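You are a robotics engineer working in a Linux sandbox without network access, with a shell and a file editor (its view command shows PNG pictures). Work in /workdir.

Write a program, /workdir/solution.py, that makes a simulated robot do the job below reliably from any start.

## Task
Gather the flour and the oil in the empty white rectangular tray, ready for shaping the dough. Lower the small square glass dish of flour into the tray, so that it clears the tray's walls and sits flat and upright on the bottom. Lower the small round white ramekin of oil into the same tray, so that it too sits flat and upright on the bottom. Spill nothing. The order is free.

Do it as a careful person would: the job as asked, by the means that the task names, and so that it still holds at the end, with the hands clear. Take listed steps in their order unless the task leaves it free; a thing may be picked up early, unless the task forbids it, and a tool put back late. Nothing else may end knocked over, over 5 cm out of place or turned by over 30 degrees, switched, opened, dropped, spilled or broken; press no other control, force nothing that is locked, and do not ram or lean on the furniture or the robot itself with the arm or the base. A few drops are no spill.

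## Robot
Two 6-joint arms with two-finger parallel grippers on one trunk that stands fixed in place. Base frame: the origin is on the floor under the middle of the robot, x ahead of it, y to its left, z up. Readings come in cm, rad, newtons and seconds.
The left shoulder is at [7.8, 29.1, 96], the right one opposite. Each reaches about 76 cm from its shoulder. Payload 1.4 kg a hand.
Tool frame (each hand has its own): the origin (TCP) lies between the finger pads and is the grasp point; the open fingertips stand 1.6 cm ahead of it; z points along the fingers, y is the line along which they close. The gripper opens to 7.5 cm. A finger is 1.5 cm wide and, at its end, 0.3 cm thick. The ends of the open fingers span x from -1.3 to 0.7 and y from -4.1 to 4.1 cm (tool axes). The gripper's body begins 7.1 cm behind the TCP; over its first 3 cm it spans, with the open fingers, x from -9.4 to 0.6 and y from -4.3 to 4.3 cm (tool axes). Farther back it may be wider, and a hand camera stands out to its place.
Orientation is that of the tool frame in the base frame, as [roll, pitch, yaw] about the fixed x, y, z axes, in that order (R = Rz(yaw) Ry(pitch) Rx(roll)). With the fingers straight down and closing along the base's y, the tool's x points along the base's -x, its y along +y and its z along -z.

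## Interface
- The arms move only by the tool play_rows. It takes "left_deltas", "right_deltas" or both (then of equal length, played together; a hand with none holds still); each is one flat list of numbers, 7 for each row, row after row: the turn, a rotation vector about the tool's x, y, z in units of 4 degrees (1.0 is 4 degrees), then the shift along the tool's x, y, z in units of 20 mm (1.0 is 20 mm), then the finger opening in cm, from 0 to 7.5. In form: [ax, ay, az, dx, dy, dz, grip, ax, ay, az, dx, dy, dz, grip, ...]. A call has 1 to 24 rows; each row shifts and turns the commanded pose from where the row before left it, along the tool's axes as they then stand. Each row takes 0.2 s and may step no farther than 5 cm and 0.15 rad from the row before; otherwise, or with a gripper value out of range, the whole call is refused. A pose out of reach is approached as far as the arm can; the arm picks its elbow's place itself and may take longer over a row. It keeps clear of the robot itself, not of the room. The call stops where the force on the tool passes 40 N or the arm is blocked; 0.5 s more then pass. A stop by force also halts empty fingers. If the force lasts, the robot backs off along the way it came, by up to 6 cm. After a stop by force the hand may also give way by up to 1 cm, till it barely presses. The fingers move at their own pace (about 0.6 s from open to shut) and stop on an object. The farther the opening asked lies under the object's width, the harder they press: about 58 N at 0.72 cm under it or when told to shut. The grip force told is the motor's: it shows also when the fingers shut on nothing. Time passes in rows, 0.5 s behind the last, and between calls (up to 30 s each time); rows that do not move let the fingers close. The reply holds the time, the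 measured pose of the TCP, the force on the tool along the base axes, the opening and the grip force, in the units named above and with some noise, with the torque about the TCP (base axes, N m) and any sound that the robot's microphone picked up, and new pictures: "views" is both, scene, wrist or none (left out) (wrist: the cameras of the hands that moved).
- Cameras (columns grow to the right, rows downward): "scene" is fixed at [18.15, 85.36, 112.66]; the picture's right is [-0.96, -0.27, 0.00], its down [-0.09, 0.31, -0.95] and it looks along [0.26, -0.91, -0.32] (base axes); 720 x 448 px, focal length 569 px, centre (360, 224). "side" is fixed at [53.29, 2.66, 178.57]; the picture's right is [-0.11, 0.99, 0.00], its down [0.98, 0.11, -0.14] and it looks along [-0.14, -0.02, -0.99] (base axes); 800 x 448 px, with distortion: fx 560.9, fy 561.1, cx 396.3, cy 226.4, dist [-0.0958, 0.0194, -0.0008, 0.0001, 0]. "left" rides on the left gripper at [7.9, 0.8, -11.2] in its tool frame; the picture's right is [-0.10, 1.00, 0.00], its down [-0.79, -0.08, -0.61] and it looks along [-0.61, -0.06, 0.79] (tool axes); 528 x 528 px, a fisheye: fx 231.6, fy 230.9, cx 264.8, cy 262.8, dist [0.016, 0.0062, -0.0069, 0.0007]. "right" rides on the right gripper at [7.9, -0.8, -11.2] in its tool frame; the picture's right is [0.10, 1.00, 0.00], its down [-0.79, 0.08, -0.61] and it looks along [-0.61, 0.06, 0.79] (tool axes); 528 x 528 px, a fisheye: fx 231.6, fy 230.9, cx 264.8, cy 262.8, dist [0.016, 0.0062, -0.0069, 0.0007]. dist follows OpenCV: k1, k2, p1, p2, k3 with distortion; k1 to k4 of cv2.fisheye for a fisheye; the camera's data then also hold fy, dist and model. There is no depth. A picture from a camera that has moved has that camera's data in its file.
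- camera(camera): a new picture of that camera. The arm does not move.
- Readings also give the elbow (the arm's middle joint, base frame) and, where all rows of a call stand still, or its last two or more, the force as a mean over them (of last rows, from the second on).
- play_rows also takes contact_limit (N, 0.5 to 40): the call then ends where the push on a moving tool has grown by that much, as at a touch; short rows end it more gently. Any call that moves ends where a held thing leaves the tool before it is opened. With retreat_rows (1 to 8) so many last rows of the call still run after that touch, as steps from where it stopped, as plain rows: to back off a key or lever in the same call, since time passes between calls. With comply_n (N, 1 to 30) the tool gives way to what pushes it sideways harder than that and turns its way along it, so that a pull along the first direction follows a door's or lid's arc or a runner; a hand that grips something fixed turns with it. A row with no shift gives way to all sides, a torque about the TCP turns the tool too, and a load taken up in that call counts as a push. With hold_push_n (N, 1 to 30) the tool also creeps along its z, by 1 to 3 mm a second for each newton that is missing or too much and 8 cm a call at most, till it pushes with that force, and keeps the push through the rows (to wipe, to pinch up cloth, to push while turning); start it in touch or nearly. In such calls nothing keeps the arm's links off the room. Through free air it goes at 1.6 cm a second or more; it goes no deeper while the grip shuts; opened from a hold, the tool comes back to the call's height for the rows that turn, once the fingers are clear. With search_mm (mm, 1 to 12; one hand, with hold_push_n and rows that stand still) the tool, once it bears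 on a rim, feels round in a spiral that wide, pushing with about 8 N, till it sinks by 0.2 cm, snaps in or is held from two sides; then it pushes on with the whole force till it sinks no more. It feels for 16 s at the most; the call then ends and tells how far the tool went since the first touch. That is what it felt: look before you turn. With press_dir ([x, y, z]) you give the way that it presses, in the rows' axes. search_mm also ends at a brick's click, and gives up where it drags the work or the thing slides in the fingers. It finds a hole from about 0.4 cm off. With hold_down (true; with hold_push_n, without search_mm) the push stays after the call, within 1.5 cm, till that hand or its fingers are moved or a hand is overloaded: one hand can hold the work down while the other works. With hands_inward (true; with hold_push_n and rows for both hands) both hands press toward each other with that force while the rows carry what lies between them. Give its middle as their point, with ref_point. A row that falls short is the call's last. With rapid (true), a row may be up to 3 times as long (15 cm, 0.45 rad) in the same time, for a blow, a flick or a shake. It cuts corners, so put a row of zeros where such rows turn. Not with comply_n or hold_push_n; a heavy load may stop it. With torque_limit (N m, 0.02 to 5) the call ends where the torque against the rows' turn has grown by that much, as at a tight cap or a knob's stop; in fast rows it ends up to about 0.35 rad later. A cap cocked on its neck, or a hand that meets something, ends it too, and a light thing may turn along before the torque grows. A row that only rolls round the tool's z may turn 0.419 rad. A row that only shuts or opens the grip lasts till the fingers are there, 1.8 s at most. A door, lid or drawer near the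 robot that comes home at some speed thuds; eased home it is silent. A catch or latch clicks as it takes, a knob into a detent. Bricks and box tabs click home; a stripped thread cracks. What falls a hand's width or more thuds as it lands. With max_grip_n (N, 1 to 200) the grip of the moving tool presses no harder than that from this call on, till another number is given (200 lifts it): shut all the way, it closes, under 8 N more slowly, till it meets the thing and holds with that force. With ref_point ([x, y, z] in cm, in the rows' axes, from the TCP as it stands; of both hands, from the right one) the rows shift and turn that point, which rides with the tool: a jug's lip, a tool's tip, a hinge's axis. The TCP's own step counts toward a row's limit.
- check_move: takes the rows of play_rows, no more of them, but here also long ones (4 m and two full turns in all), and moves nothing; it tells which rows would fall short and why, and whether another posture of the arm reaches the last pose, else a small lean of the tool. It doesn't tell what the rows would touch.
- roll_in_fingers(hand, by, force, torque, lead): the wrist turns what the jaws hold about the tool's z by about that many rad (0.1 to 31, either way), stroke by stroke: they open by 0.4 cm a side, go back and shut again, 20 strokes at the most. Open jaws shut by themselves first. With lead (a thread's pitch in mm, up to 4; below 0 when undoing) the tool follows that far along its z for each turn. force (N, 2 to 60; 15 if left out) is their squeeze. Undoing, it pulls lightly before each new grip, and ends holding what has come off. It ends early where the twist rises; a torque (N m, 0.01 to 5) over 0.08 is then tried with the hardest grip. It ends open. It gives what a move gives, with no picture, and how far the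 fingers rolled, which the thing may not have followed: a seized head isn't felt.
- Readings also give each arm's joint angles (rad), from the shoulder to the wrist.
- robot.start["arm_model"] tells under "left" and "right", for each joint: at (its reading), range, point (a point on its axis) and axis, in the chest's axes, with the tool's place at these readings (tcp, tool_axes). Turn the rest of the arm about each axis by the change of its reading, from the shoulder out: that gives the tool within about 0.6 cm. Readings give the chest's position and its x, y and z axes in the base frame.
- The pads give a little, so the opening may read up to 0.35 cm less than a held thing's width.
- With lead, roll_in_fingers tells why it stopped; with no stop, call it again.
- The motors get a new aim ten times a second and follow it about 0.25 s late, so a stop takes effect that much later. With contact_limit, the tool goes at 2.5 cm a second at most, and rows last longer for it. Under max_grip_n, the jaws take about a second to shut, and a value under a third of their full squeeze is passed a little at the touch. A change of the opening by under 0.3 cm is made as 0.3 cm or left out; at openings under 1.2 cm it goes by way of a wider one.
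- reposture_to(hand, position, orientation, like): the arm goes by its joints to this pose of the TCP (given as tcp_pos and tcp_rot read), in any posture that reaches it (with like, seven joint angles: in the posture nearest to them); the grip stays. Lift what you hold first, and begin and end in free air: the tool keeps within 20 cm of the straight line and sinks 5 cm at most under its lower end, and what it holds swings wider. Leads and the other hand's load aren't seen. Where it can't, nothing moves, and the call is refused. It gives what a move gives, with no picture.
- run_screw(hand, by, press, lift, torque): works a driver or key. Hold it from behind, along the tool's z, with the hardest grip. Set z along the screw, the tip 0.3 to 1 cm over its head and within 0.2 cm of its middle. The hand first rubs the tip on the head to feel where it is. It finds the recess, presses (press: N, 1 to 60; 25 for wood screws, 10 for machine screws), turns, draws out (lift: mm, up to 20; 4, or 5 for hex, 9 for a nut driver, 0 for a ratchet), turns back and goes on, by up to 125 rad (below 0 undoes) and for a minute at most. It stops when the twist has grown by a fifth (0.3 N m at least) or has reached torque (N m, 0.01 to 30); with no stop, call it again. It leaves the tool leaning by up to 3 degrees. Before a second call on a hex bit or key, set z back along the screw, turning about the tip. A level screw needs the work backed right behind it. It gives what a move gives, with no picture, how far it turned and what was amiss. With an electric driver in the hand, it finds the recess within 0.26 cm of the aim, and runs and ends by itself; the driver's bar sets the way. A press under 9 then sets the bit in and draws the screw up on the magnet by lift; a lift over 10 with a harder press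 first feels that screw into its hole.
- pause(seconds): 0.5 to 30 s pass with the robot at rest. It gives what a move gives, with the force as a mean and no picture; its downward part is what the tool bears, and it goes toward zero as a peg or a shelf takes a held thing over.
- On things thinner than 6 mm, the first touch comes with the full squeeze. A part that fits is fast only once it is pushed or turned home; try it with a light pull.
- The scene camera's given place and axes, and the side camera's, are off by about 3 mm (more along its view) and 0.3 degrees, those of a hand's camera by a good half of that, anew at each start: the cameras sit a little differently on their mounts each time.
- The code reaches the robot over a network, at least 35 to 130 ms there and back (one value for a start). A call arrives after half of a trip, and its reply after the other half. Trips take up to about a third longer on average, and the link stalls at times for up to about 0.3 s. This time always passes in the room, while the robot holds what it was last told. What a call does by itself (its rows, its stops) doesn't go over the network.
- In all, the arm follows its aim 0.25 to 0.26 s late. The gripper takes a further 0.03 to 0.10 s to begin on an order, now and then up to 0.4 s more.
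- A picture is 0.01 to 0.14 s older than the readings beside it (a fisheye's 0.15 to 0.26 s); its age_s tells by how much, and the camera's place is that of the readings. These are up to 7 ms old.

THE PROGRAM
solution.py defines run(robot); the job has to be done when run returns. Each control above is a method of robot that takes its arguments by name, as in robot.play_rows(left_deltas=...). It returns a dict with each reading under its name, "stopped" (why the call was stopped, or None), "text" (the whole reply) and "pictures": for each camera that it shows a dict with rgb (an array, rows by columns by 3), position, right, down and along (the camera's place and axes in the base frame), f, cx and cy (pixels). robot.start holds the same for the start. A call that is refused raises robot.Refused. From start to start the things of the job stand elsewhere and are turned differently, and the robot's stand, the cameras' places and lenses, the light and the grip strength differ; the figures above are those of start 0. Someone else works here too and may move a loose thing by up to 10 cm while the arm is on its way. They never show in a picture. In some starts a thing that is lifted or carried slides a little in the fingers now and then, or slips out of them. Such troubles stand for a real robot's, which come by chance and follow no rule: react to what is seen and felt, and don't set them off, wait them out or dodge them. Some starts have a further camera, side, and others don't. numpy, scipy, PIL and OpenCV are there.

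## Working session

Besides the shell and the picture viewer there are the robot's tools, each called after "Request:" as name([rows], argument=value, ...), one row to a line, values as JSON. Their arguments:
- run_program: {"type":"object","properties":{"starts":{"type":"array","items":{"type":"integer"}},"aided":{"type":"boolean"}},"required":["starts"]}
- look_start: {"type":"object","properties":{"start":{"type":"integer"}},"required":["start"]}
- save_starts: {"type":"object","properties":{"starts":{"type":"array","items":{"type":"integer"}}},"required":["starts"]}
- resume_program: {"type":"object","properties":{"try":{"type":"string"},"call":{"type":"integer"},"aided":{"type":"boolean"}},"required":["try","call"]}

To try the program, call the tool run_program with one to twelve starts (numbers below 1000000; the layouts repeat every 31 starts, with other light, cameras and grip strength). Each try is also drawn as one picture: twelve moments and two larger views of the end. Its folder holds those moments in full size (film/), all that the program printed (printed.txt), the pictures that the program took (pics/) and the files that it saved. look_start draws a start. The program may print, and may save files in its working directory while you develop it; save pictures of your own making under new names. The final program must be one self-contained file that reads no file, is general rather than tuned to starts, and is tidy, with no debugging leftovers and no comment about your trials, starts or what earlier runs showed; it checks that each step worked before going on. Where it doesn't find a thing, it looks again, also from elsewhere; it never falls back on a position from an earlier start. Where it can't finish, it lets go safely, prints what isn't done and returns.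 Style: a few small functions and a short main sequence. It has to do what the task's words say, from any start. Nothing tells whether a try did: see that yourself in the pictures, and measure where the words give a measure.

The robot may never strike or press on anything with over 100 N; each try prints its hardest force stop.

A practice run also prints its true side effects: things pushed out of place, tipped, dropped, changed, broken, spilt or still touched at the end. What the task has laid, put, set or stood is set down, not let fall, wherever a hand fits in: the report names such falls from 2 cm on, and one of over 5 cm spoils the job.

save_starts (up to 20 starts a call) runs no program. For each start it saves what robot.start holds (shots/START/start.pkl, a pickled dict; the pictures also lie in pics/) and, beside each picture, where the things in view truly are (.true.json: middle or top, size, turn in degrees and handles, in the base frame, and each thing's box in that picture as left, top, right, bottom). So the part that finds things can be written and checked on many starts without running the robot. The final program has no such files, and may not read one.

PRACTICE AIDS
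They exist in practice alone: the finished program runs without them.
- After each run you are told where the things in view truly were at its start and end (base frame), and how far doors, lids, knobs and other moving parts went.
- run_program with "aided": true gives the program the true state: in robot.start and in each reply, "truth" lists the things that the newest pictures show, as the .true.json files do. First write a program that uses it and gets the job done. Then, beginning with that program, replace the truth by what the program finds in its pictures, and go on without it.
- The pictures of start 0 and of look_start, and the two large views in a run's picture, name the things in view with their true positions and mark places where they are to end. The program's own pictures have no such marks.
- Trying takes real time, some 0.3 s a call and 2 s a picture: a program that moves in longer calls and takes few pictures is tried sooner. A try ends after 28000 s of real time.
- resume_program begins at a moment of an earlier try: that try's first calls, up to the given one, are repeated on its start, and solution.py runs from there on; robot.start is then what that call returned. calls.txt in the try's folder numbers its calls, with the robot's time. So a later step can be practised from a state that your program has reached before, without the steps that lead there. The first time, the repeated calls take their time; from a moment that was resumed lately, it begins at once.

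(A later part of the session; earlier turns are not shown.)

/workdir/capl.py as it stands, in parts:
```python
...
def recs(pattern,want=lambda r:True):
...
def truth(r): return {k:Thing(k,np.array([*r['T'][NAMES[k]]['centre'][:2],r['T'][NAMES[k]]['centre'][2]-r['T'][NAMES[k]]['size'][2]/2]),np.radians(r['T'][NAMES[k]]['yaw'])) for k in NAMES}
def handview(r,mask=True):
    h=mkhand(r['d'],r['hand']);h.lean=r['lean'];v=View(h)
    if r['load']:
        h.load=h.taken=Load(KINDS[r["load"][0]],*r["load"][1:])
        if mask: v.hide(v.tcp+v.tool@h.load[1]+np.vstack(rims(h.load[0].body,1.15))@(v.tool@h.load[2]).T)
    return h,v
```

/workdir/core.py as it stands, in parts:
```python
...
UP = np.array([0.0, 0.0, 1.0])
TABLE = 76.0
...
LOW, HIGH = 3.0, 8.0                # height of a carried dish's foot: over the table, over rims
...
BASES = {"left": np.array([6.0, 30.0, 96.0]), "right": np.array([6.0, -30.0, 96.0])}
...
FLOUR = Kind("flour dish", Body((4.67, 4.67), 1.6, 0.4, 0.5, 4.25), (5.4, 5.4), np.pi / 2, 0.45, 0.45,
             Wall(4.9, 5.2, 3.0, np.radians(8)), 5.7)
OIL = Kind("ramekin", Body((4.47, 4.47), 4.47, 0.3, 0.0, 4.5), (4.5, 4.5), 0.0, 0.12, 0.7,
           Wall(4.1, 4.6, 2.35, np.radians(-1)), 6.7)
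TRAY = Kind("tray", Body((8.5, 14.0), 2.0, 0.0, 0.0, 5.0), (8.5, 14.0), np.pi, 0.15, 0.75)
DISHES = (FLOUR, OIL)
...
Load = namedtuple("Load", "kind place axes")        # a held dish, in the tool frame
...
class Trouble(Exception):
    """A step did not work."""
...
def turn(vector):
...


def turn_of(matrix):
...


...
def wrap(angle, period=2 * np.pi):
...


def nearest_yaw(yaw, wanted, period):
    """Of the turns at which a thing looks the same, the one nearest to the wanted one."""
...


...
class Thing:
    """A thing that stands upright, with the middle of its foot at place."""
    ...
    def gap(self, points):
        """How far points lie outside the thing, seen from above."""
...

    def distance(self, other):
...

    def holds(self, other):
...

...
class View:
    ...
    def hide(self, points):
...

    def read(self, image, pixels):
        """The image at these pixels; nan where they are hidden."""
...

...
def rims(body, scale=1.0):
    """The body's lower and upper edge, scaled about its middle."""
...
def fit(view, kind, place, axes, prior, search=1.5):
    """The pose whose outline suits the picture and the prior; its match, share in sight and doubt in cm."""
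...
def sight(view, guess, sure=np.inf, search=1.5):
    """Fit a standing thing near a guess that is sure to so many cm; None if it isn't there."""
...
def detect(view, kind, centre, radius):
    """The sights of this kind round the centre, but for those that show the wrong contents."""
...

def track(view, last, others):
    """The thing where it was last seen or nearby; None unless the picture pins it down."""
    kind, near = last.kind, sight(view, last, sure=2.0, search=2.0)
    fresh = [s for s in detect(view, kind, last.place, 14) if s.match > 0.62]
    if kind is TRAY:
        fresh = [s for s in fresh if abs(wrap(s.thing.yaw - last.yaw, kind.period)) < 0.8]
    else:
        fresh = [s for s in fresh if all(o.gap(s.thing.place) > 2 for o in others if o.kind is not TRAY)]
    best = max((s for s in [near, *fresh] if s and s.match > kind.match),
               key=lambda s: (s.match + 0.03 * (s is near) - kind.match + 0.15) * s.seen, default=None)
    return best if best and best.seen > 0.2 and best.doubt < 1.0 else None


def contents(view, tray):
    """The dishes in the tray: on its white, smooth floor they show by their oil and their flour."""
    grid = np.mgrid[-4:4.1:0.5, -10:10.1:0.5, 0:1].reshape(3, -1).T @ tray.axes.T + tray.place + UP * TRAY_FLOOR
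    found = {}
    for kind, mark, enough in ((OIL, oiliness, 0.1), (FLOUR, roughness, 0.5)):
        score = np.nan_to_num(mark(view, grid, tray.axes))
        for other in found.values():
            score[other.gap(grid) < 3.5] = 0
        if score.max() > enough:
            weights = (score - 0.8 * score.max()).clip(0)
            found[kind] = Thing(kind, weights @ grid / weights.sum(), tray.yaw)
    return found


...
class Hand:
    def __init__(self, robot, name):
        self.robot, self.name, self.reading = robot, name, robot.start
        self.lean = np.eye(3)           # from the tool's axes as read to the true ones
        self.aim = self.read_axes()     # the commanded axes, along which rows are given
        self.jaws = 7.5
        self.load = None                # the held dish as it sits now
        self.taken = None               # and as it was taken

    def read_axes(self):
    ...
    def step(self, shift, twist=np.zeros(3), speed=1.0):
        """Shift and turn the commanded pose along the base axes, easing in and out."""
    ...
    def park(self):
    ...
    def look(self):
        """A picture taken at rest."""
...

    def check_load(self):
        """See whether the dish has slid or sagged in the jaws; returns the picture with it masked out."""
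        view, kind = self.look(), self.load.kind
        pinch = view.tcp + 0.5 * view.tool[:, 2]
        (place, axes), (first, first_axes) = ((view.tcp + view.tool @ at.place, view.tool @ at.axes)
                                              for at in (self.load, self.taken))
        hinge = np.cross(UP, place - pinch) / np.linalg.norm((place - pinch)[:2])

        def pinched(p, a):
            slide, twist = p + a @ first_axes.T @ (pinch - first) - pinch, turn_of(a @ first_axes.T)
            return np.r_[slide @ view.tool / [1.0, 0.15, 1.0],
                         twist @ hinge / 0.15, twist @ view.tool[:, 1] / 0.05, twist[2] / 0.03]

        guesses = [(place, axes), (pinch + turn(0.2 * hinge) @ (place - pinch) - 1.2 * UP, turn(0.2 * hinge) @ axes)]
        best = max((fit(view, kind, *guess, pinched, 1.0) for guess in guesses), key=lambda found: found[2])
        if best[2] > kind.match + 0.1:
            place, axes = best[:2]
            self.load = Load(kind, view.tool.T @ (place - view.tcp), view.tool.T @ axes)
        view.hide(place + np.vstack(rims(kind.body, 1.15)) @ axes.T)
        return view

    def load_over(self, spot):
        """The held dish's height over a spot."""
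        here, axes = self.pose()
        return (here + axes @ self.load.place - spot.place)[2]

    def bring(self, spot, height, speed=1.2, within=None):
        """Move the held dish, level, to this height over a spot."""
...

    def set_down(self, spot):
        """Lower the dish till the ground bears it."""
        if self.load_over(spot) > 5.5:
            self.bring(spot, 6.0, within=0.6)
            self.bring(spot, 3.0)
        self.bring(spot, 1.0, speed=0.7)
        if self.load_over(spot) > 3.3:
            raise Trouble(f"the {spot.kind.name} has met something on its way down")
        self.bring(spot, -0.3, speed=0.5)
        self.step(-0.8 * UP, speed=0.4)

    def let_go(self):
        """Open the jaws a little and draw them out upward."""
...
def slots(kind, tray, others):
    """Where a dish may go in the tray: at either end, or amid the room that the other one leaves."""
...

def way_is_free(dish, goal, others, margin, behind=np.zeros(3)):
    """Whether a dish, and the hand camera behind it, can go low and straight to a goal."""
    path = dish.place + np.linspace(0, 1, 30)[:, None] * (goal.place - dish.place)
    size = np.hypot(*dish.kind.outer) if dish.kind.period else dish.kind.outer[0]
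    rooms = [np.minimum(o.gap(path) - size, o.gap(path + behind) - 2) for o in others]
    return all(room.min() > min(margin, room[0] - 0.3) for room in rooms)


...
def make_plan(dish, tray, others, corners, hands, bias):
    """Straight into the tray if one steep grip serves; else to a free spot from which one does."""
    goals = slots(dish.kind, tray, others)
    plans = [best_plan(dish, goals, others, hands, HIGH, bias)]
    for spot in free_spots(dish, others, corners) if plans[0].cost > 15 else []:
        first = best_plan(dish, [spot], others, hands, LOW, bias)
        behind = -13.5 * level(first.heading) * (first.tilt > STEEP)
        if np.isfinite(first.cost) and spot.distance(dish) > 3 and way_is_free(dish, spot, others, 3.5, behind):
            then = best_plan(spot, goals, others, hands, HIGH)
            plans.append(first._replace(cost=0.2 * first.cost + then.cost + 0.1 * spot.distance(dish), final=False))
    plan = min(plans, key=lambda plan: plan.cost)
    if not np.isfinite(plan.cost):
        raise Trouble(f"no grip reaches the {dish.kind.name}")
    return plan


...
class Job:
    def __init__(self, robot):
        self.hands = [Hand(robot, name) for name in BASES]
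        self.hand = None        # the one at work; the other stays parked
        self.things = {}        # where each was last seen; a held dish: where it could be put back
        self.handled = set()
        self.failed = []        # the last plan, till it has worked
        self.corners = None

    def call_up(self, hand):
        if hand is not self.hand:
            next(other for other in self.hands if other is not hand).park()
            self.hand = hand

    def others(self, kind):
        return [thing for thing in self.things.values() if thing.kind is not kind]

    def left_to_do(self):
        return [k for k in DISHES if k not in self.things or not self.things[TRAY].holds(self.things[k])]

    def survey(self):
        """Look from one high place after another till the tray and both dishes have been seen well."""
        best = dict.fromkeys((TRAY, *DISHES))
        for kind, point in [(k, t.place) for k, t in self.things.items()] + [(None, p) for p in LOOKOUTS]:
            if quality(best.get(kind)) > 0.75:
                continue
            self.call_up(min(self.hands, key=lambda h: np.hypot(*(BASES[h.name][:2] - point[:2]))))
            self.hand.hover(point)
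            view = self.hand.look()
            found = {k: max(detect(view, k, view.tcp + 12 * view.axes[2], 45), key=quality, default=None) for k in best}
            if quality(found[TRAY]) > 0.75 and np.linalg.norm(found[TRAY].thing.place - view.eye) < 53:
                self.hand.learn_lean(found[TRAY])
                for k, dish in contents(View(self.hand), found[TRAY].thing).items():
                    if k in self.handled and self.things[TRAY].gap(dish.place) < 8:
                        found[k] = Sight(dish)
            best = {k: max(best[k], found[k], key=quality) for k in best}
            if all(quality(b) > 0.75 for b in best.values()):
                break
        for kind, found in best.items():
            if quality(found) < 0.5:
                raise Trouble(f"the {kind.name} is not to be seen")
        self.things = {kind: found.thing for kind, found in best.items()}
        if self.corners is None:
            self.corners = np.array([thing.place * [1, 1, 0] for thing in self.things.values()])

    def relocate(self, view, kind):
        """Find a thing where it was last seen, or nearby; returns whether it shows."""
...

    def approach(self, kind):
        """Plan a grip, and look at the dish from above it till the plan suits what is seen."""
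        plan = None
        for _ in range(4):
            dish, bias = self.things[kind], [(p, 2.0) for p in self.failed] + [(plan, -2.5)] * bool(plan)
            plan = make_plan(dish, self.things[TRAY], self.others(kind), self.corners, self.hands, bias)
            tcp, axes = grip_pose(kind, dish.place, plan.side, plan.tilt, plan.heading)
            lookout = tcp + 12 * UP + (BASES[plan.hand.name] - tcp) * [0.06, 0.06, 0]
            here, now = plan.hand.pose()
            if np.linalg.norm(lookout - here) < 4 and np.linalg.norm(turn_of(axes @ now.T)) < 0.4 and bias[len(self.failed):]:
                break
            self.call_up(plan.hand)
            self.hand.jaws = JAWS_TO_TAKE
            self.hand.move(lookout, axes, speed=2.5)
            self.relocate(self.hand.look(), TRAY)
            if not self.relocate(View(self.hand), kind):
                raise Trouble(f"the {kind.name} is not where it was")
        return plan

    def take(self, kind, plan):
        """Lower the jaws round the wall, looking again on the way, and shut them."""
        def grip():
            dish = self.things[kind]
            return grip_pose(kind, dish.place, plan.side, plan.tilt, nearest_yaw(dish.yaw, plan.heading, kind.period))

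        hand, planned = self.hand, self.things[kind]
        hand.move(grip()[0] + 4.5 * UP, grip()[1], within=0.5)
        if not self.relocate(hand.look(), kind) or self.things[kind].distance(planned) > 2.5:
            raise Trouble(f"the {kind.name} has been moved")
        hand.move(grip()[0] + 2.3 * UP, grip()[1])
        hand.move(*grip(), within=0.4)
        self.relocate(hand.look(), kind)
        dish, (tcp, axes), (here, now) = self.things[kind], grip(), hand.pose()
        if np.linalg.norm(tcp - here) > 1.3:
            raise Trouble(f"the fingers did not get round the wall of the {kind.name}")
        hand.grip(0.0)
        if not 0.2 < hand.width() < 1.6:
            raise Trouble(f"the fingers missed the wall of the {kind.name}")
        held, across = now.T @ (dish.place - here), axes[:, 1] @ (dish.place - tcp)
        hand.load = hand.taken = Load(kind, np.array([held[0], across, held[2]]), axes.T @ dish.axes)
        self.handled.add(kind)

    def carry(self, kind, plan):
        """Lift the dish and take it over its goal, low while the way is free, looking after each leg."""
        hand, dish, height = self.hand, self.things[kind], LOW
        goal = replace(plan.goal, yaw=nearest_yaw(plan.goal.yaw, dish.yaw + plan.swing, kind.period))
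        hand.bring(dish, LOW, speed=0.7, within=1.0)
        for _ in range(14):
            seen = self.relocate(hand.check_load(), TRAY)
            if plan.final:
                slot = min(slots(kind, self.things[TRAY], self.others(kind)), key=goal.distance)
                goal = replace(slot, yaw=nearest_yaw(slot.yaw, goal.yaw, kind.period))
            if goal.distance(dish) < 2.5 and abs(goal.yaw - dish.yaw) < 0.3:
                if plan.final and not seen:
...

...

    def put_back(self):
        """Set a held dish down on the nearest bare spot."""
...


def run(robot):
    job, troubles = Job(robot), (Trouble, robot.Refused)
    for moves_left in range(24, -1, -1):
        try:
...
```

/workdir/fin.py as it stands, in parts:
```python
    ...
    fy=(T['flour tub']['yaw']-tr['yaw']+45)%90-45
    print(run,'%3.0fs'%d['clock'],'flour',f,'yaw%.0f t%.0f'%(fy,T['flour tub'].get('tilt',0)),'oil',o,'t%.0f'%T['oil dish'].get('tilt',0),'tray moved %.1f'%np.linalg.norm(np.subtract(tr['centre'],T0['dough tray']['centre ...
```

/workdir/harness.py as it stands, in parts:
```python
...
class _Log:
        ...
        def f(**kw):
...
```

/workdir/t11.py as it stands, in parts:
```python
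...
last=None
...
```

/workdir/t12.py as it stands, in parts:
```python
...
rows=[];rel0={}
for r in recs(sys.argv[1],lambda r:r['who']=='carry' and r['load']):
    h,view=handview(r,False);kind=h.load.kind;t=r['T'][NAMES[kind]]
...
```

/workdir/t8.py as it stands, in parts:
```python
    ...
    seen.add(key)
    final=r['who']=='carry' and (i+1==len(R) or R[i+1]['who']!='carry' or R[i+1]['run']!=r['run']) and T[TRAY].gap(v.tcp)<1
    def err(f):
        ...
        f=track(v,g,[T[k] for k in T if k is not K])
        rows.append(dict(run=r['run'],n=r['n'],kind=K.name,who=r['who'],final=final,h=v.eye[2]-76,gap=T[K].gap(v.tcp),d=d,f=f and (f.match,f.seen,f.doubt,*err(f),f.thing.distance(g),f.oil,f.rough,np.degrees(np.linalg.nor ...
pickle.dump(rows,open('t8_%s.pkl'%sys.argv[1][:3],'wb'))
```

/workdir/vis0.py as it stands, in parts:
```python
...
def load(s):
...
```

```bash
cd /workdir; cp core.py core_v3.py; python - <<'EOF'
s=open('core.py').read()
def rep(a,b,n=1):
    global s
    assert s.count(a)==n,(a,s.count(a))
    s=s.replace(a,b)
rep("3.0, np.radians(8))","3.0, np.radians(10.5))")
rep("2.35, np.radians(-1))","2.35, np.radians(1))")
rep("np.pi, 0.15, 0.75)","np.pi, 0.15, 0.6)")
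a=s.index("def track(view, last, others):");b=s.index("def contents(view, tray):")
s=s[:a]+'''def track(view, last, others):
    """The thing where it was last seen or nearby; None if the picture doesn't tell."""
    kind, near = last.kind, sight(view, last, sure=2.0, search=2.0)
    sights = [s for s in detect(view, kind, last.place, 14) if s.match > kind.match + 0.15 and s.doubt < 1]
    if kind is TRAY:
        sights = [s for s in sights if abs(wrap(s.thing.yaw - last.yaw, kind.period)) < 0.8]
    else:
        sights = [s for s in sights if all(o.gap(s.thing.place) > 2 for o in others)]
    if near and near.match > kind.match and (near.doubt < 1 or view.eye[2] > TABLE + 14):
        sights.append(near._replace(match=near.match + 0.03))
    return max((s for s in sights if s.seen > 0.2), key=lambda s: (s.match - kind.match) * s.seen, default=None)


'''+s[b:]
rep('''        self.load = None                # the held dish as it sits now
        self.taken = None               # and as it was taken
''','''        self.load = None
''')
a=s.index("    def check_load(self):");b=s.index("    def load_over(self")
s=s[:a]+'''    def check_load(self):
        """Whether the dish has slid in the jaws, and a picture with the dish masked out."""
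        view, kind = self.look(), self.load.kind
        place, axes = view.tcp + view.tool @ self.load.place, view.tool @ self.load.axes
        hinge = np.cross(UP, place - view.tcp) / np.linalg.norm((place - view.tcp)[:2])

        def pinched(p, a):
            slide, twist = p + a @ axes.T @ (view.tcp - place) - view.tcp, turn_of(a @ axes.T)
            return np.r_[slide @ view.tool / [1.0, 0.15, 1.0],
                         twist @ hinge / 0.15, twist @ view.tool[:, 1] / 0.05, twist[2] / 0.03]

        guesses = (place, axes), (view.tcp + turn(0.2 * hinge) @ (place - view.tcp) - 1.3 * UP, turn(0.2 * hinge) @ axes)
        now, now_axes, match, *_ = max((fit(view, kind, *g, pinched, 1.0) for g in guesses), key=lambda f: f[2])
        slid = match > kind.match + 0.12 and place[2] - now[2] > 0.8
        if slid:
            place, axes = now, now_axes
            self.load = Load(kind, view.tool.T @ (place - view.tcp), view.tool.T @ axes)
        view.hide(place + np.vstack(rims(kind.body, 1.15)) @ axes.T)
        return slid, view

'''+s[b:]
rep('''    def set_down(self, spot):''','''    def glide(self, spot, height):
        """Move the held dish sideways; on the way the joints make up half of a lag in height themselves."""
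        self.bring(spot, (height + self.load_over(spot)) / 2)

    def set_down(self, spot):''')
rep("        self.step(-0.8 * UP, speed=0.4)\n","        self.bring(spot, self.load_over(spot) - 0.7, speed=0.4)\n")
rep("hand.load = hand.taken = Load","hand.load = Load")
rep('''def way_is_free(''','''def legs(start, goal):
    """The ends of short, equal legs from one pose of a dish to another."""
    count = np.ceil(max(start.distance(goal) / 9, abs(goal.yaw - start.yaw) / 0.5))
    return [Thing(start.kind, start.place + share * (goal.place - start.place), start.yaw + share * (goal.yaw - start.yaw))
            for share in np.arange(1, count + 1) / count]


def way_is_free(''')
rep('''            plans.append(first._replace(cost=0.2 * first.cost + then.cost + 0.1 * spot.distance(dish), final=False))
''','''            crowding = max(0, dish.kind.outer[0] + 7 - min(o.gap(spot.place) for o in others))
            cost = 0.2 * first.cost + then.cost + 0.1 * spot.distance(dish) + crowding ** 2
            plans.append(first._replace(cost=cost, final=False))
''')
rep('''        self.hands = [Hand(robot, name) for name in BASES]
''','''        self.hands = [Hand(robot, name) for name in BASES]
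        self.troubles = Trouble, robot.Refused
        self.to_do = DISHES     # the dishes not yet seen in the tray
''')
rep('''    def left_to_do(self):
        return [k for k in DISHES if k not in self.things or not self.things[TRAY].holds(self.things[k])]

''','')
rep('''        if self.corners is None:
''','''        self.to_do = [kind for kind in DISHES if not self.things[TRAY].holds(self.things[kind])]
        if self.corners is None:
''')
a=s.index("    def carry(self, kind, plan):");b=s.index("    def put_back(self):")
s=s[:a]+'''    def carry_low(self, goal, margin):
        """Lift the dish a little and take it toward the goal for as long as the way is free."""
        hand, kind = self.hand, goal.kind
        hand.bring(self.things[kind], LOW, speed=0.7, within=1.0)
        for ahead in legs(self.things[kind], goal):
            slid, view = hand.check_load()
            if slid:
                raise Trouble(f"the {kind.name} has slid in the fingers")
            self.relocate(view, TRAY)
            if not way_is_free(self.things[kind], ahead, self.others(kind), margin):
                break
            hand.glide(ahead, LOW)
            self.things[kind] = ahead
        return self.things[kind]

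    def carry_over(self, dish, goal):
        """Lift the dish above the rims and take it over its place in the tray; returns that place."""
        hand, kind = self.hand, dish.kind
        hand.bring(dish, HIGH, within=1.0)
        for _ in range(5):
            slid, view = hand.check_load()
            seen = self.relocate(view, TRAY)
            slot = min(slots(kind, self.things[TRAY], self.others(kind)), key=goal.distance)
            goal = replace(slot, yaw=nearest_yaw(slot.yaw, goal.yaw, kind.period))
            if dish.distance(goal) < 2.5:
                if not seen:
                    raise Trouble("the tray is no longer in sight")
                return goal
            if slid and not self.things[TRAY].holds(dish):
                raise Trouble(f"the {kind.name} has slid in the fingers")
            for dish in legs(dish, goal):
                hand.glide(dish, HIGH)
        raise Trouble("the tray keeps moving")

    def shift(self):
        """Take the next dish into the tray, or to a spot from which the tray can be reached."""
        kind = self.to_do[0]
        plan = self.approach(kind)
        self.failed = [plan]
        self.take(kind, plan)
        goal = replace(plan.goal, yaw=nearest_yaw(plan.goal.yaw, self.things[kind].yaw + plan.swing, kind.period))
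        spot = self.carry_low(goal, 4.0 if plan.final else 2.5)
        if plan.final:
            spot = self.carry_over(spot, goal)
        self.hand.set_down(spot)
        self.things[kind], self.failed = spot, []
        self.hand.let_go()

'''+s[b:]
a=s.index("\n\ndef run(robot):")
s=s[:a]+'''
    def attempt(self, step):
        """Run a step; if it fails, say why and free the hand. Returns whether it worked."""
        try:
            step()
        except self.troubles as trouble:
            print(f"Setback: {trouble}.")
            for remedy in (self.put_back, self.hand.let_go):
                with suppress(*self.troubles):
                    remedy()
            return False
        return True


def run(robot):
    job = Job(robot)
    for moves_left in range(24, -1, -1):
        seen = job.attempt(job.survey) or job.attempt(job.survey)
        if not (seen and job.to_do and moves_left):
            break
        job.attempt(job.shift)
    job.attempt(job.hand.park)
    for kind in job.to_do:
        print(f"Not done: the {kind.name} has not been seen standing in the tray.")
'''
rep('''        if hand is not self.hand:
            next(other for other in self.hands if other is not hand).park()
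            self.hand = hand
''','''        if hand is not self.hand:
            self.hand = next(other for other in self.hands if other is not hand)
            self.hand.park()
            self.hand = hand
''')
open('core.py','w').write(s)
EOF
sed -i 's/h.load=h.taken=/h.load=/' capl.py; sed -i "s/Starting over: /Setback: /" fin.py; sed -i "s/r\['who'\]=='carry'/r['who'].startswith('carry')/g; s/R\[i+1\]\['who'\]!='carry'/not R[i+1]['who'].startswith('carry')/; s/who=r\['who'\]/who=r['who'].split('_')[0]/" t8.py t11.py t12.py
cat > t13.py <<'EOF'
"""follow the tray through each captured run with the current tracker"""
from capl import *
prev=None;out=[]
for r in recs(sys.argv[1],lambda r:r['kind']=='tray'):
    h,v=handview(r);T=truth(r)
    if not prev or prev['run']!=r['run'] or r['who']=='approach': last=Thing(TRAY,*r['things']['tray'])
    prev=r;f=track(v,last,[])
    if f: last=replace(f.thing,yaw=nearest_yaw(f.thing.yaw,last.yaw,np.pi))
    e=last.distance(T[TRAY]);gap=T[TRAY].gap(v.tcp)
    if e>2+.08*max(gap,0) or (not f and gap<-1): print(r['run'],r['n'],r['who'],'h%.0f gap%.0f e%.1f'%(v.eye[2]-76,gap,e),f and 'm%.2f s%.2f d%.1f'%(f.match,f.seen,f.doubt))
EOF
export OMP_NUM_THREADS=1 OPENBLAS_NUM_THREADS=1; python t13.py '007* 008*' > /tmp/c1.txt 2>&1 & python t13.py '009* 010*' > /tmp/c2.txt 2>&1; wait; cat /tmp/c1.txt /tmp/c2.txt; cat core.py harness.py > solution.py
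```

```text
007_start2 25 carry h16 gap18 e3.9 m0.96 s0.31 d1.1
007_start2 28 carry h22 gap10 e3.1 m0.90 s0.35 d0.6
007_start2 122 approach h20 gap21 e3.7 m0.96 s0.43 d0.6
008_start2 20 carry h16 gap18 e4.0 m0.95 s0.33 d1.1
008_start2 23 carry h21 gap11 e3.3 m0.93 s0.36 d0.6
008_start2 80 approach h21 gap20 e3.9 m0.97 s0.47 d0.6
008_start2 90 carry h12 gap21 e3.9 None
008_start2 92 carry h13 gap12 e15.3 m0.80 s0.43 d1.0
008_start2 95 carry h19 gap3 e2.3 m0.89 s0.28 d0.4
008_start7 8 approach h24 gap14 e3.1 m0.98 s0.48 d0.4
008_start7 18 carry h15 gap15 e3.6 m0.95 s0.33 d0.7
008_start7 42 carry h15 gap12 e3.2 m0.97 s0.27 d0.8
008_start7 65 carry h14 gap14 e3.5 m0.92 s0.34 d0.7
008_start7 87 carry h16 gap8 e2.9 m1.00 s0.48 d0.4
008_start7 111 carry h15 gap15 e3.5 m0.92 s0.35 d0.7
008_start7 153 carry h9 gap8 e3.6 m0.80 s0.45 d0.8
008_start7 175 carry h15 gap16 e3.7 m0.98 s0.31 d0.8
009_start2 19 carry h14 gap18 e4.4 m0.95 s0.30 d1.1
009_start2 22 carry h20 gap11 e3.3 m0.93 s0.33 d0.7
009_start2 81 carry h12 gap15 e4.1 m0.87 s0.47 d0.8
009_start2 83 carry h13 gap8 e4.1 m0.88 s0.55 d0.6
009_start2 86 carry h17 gap1 e2.5 m0.92 s0.44 d0.5
009_start2 88 carry h16 gap-6 e2.1 m0.99 s0.39 d0.7
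009_start7 8 approach h24 gap14 e3.1 m0.99 s0.47 d0.4
009_start7 19 carry h14 gap14 e3.4 m0.95 s0.33 d0.7
009_start7 22 carry h19 gap7 e2.7 m1.00 s0.27 d0.5
009_start7 61 carry h8 gap8 e3.6 m0.71 s0.48 d0.8
009_start7 74 approach h24 gap14 e3.6 m0.96 s0.36 d0.5
009_start7 86 carry h14 gap15 e4.5 m0.95 s0.29 d0.8
009_start7 97 approach h24 gap9 e2.8 m0.96 s0.73 d0.2
009_start7 106 carry h15 gap9 e3.2 m0.98 s0.66 d0.4
009_start7 110 carry h20 gap3 e2.2 m0.97 s0.77 d0.1
010_start1 21 carry h13 gap8 e3.0 m0.90 s0.65 d0.8
010_start11 20 carry h11 gap6 e2.8 m0.88 s0.55 d0.6
010_start11 57 carry h12 gap16 e3.7 m0.90 s0.40 d0.9
010_start11 59 carry h12 gap7 e3.1 m0.89 s0.58 d0.6
010_start13 89 approach h17 gap21 e3.9 m0.79 s0.35 d0.9
010_start13 99 carry h8 gap22 e3.9 None
010_start13 101 carry h10 gap16 e3.9 None
010_start13 103 carry h9 gap9 e3.9 None
010_start13 105 carry h9 gap1 e3.9 None
010_start14 48 carry h17 gap11 e3.4 m0.93 s0.28 d1.0
010_start14 50 carry h16 gap3 e2.4 m0.97 s0.31 d0.6
010_start14 120 approach h18 gap16 e5.1 m0.97 s0.35 d0.9
010_start14 130 carry h9 gap17 e5.1 None
010_start14 132 carry h10 gap10 e4.8 m0.85 s0.38 d0.9
010_start14 134 carry h10 gap2 e4.8 None
010_start4 116 carry h19 gap-2 e2.1 m0.99 s0.52 d0.2
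010_start5 95 carry h13 gap12 e3.0 m0.90 s0.66 d0.8
010_start5 97 carry h13 gap5 e2.6 m0.88 s0.51 d0.9
010_start8 59 carry h12 gap2 e2.5 m0.93 s0.59 d0.6
010_start8 68 carry h17 gap-3 e3.1 m0.88 s0.41 d0.4
010_start9 99 carry h19 gap-7 e2.2 m0.96 s0.49 d0.5
010_start9 101 carry h19 gap-3 e2.6 m0.98 s0.40 d0.4
```

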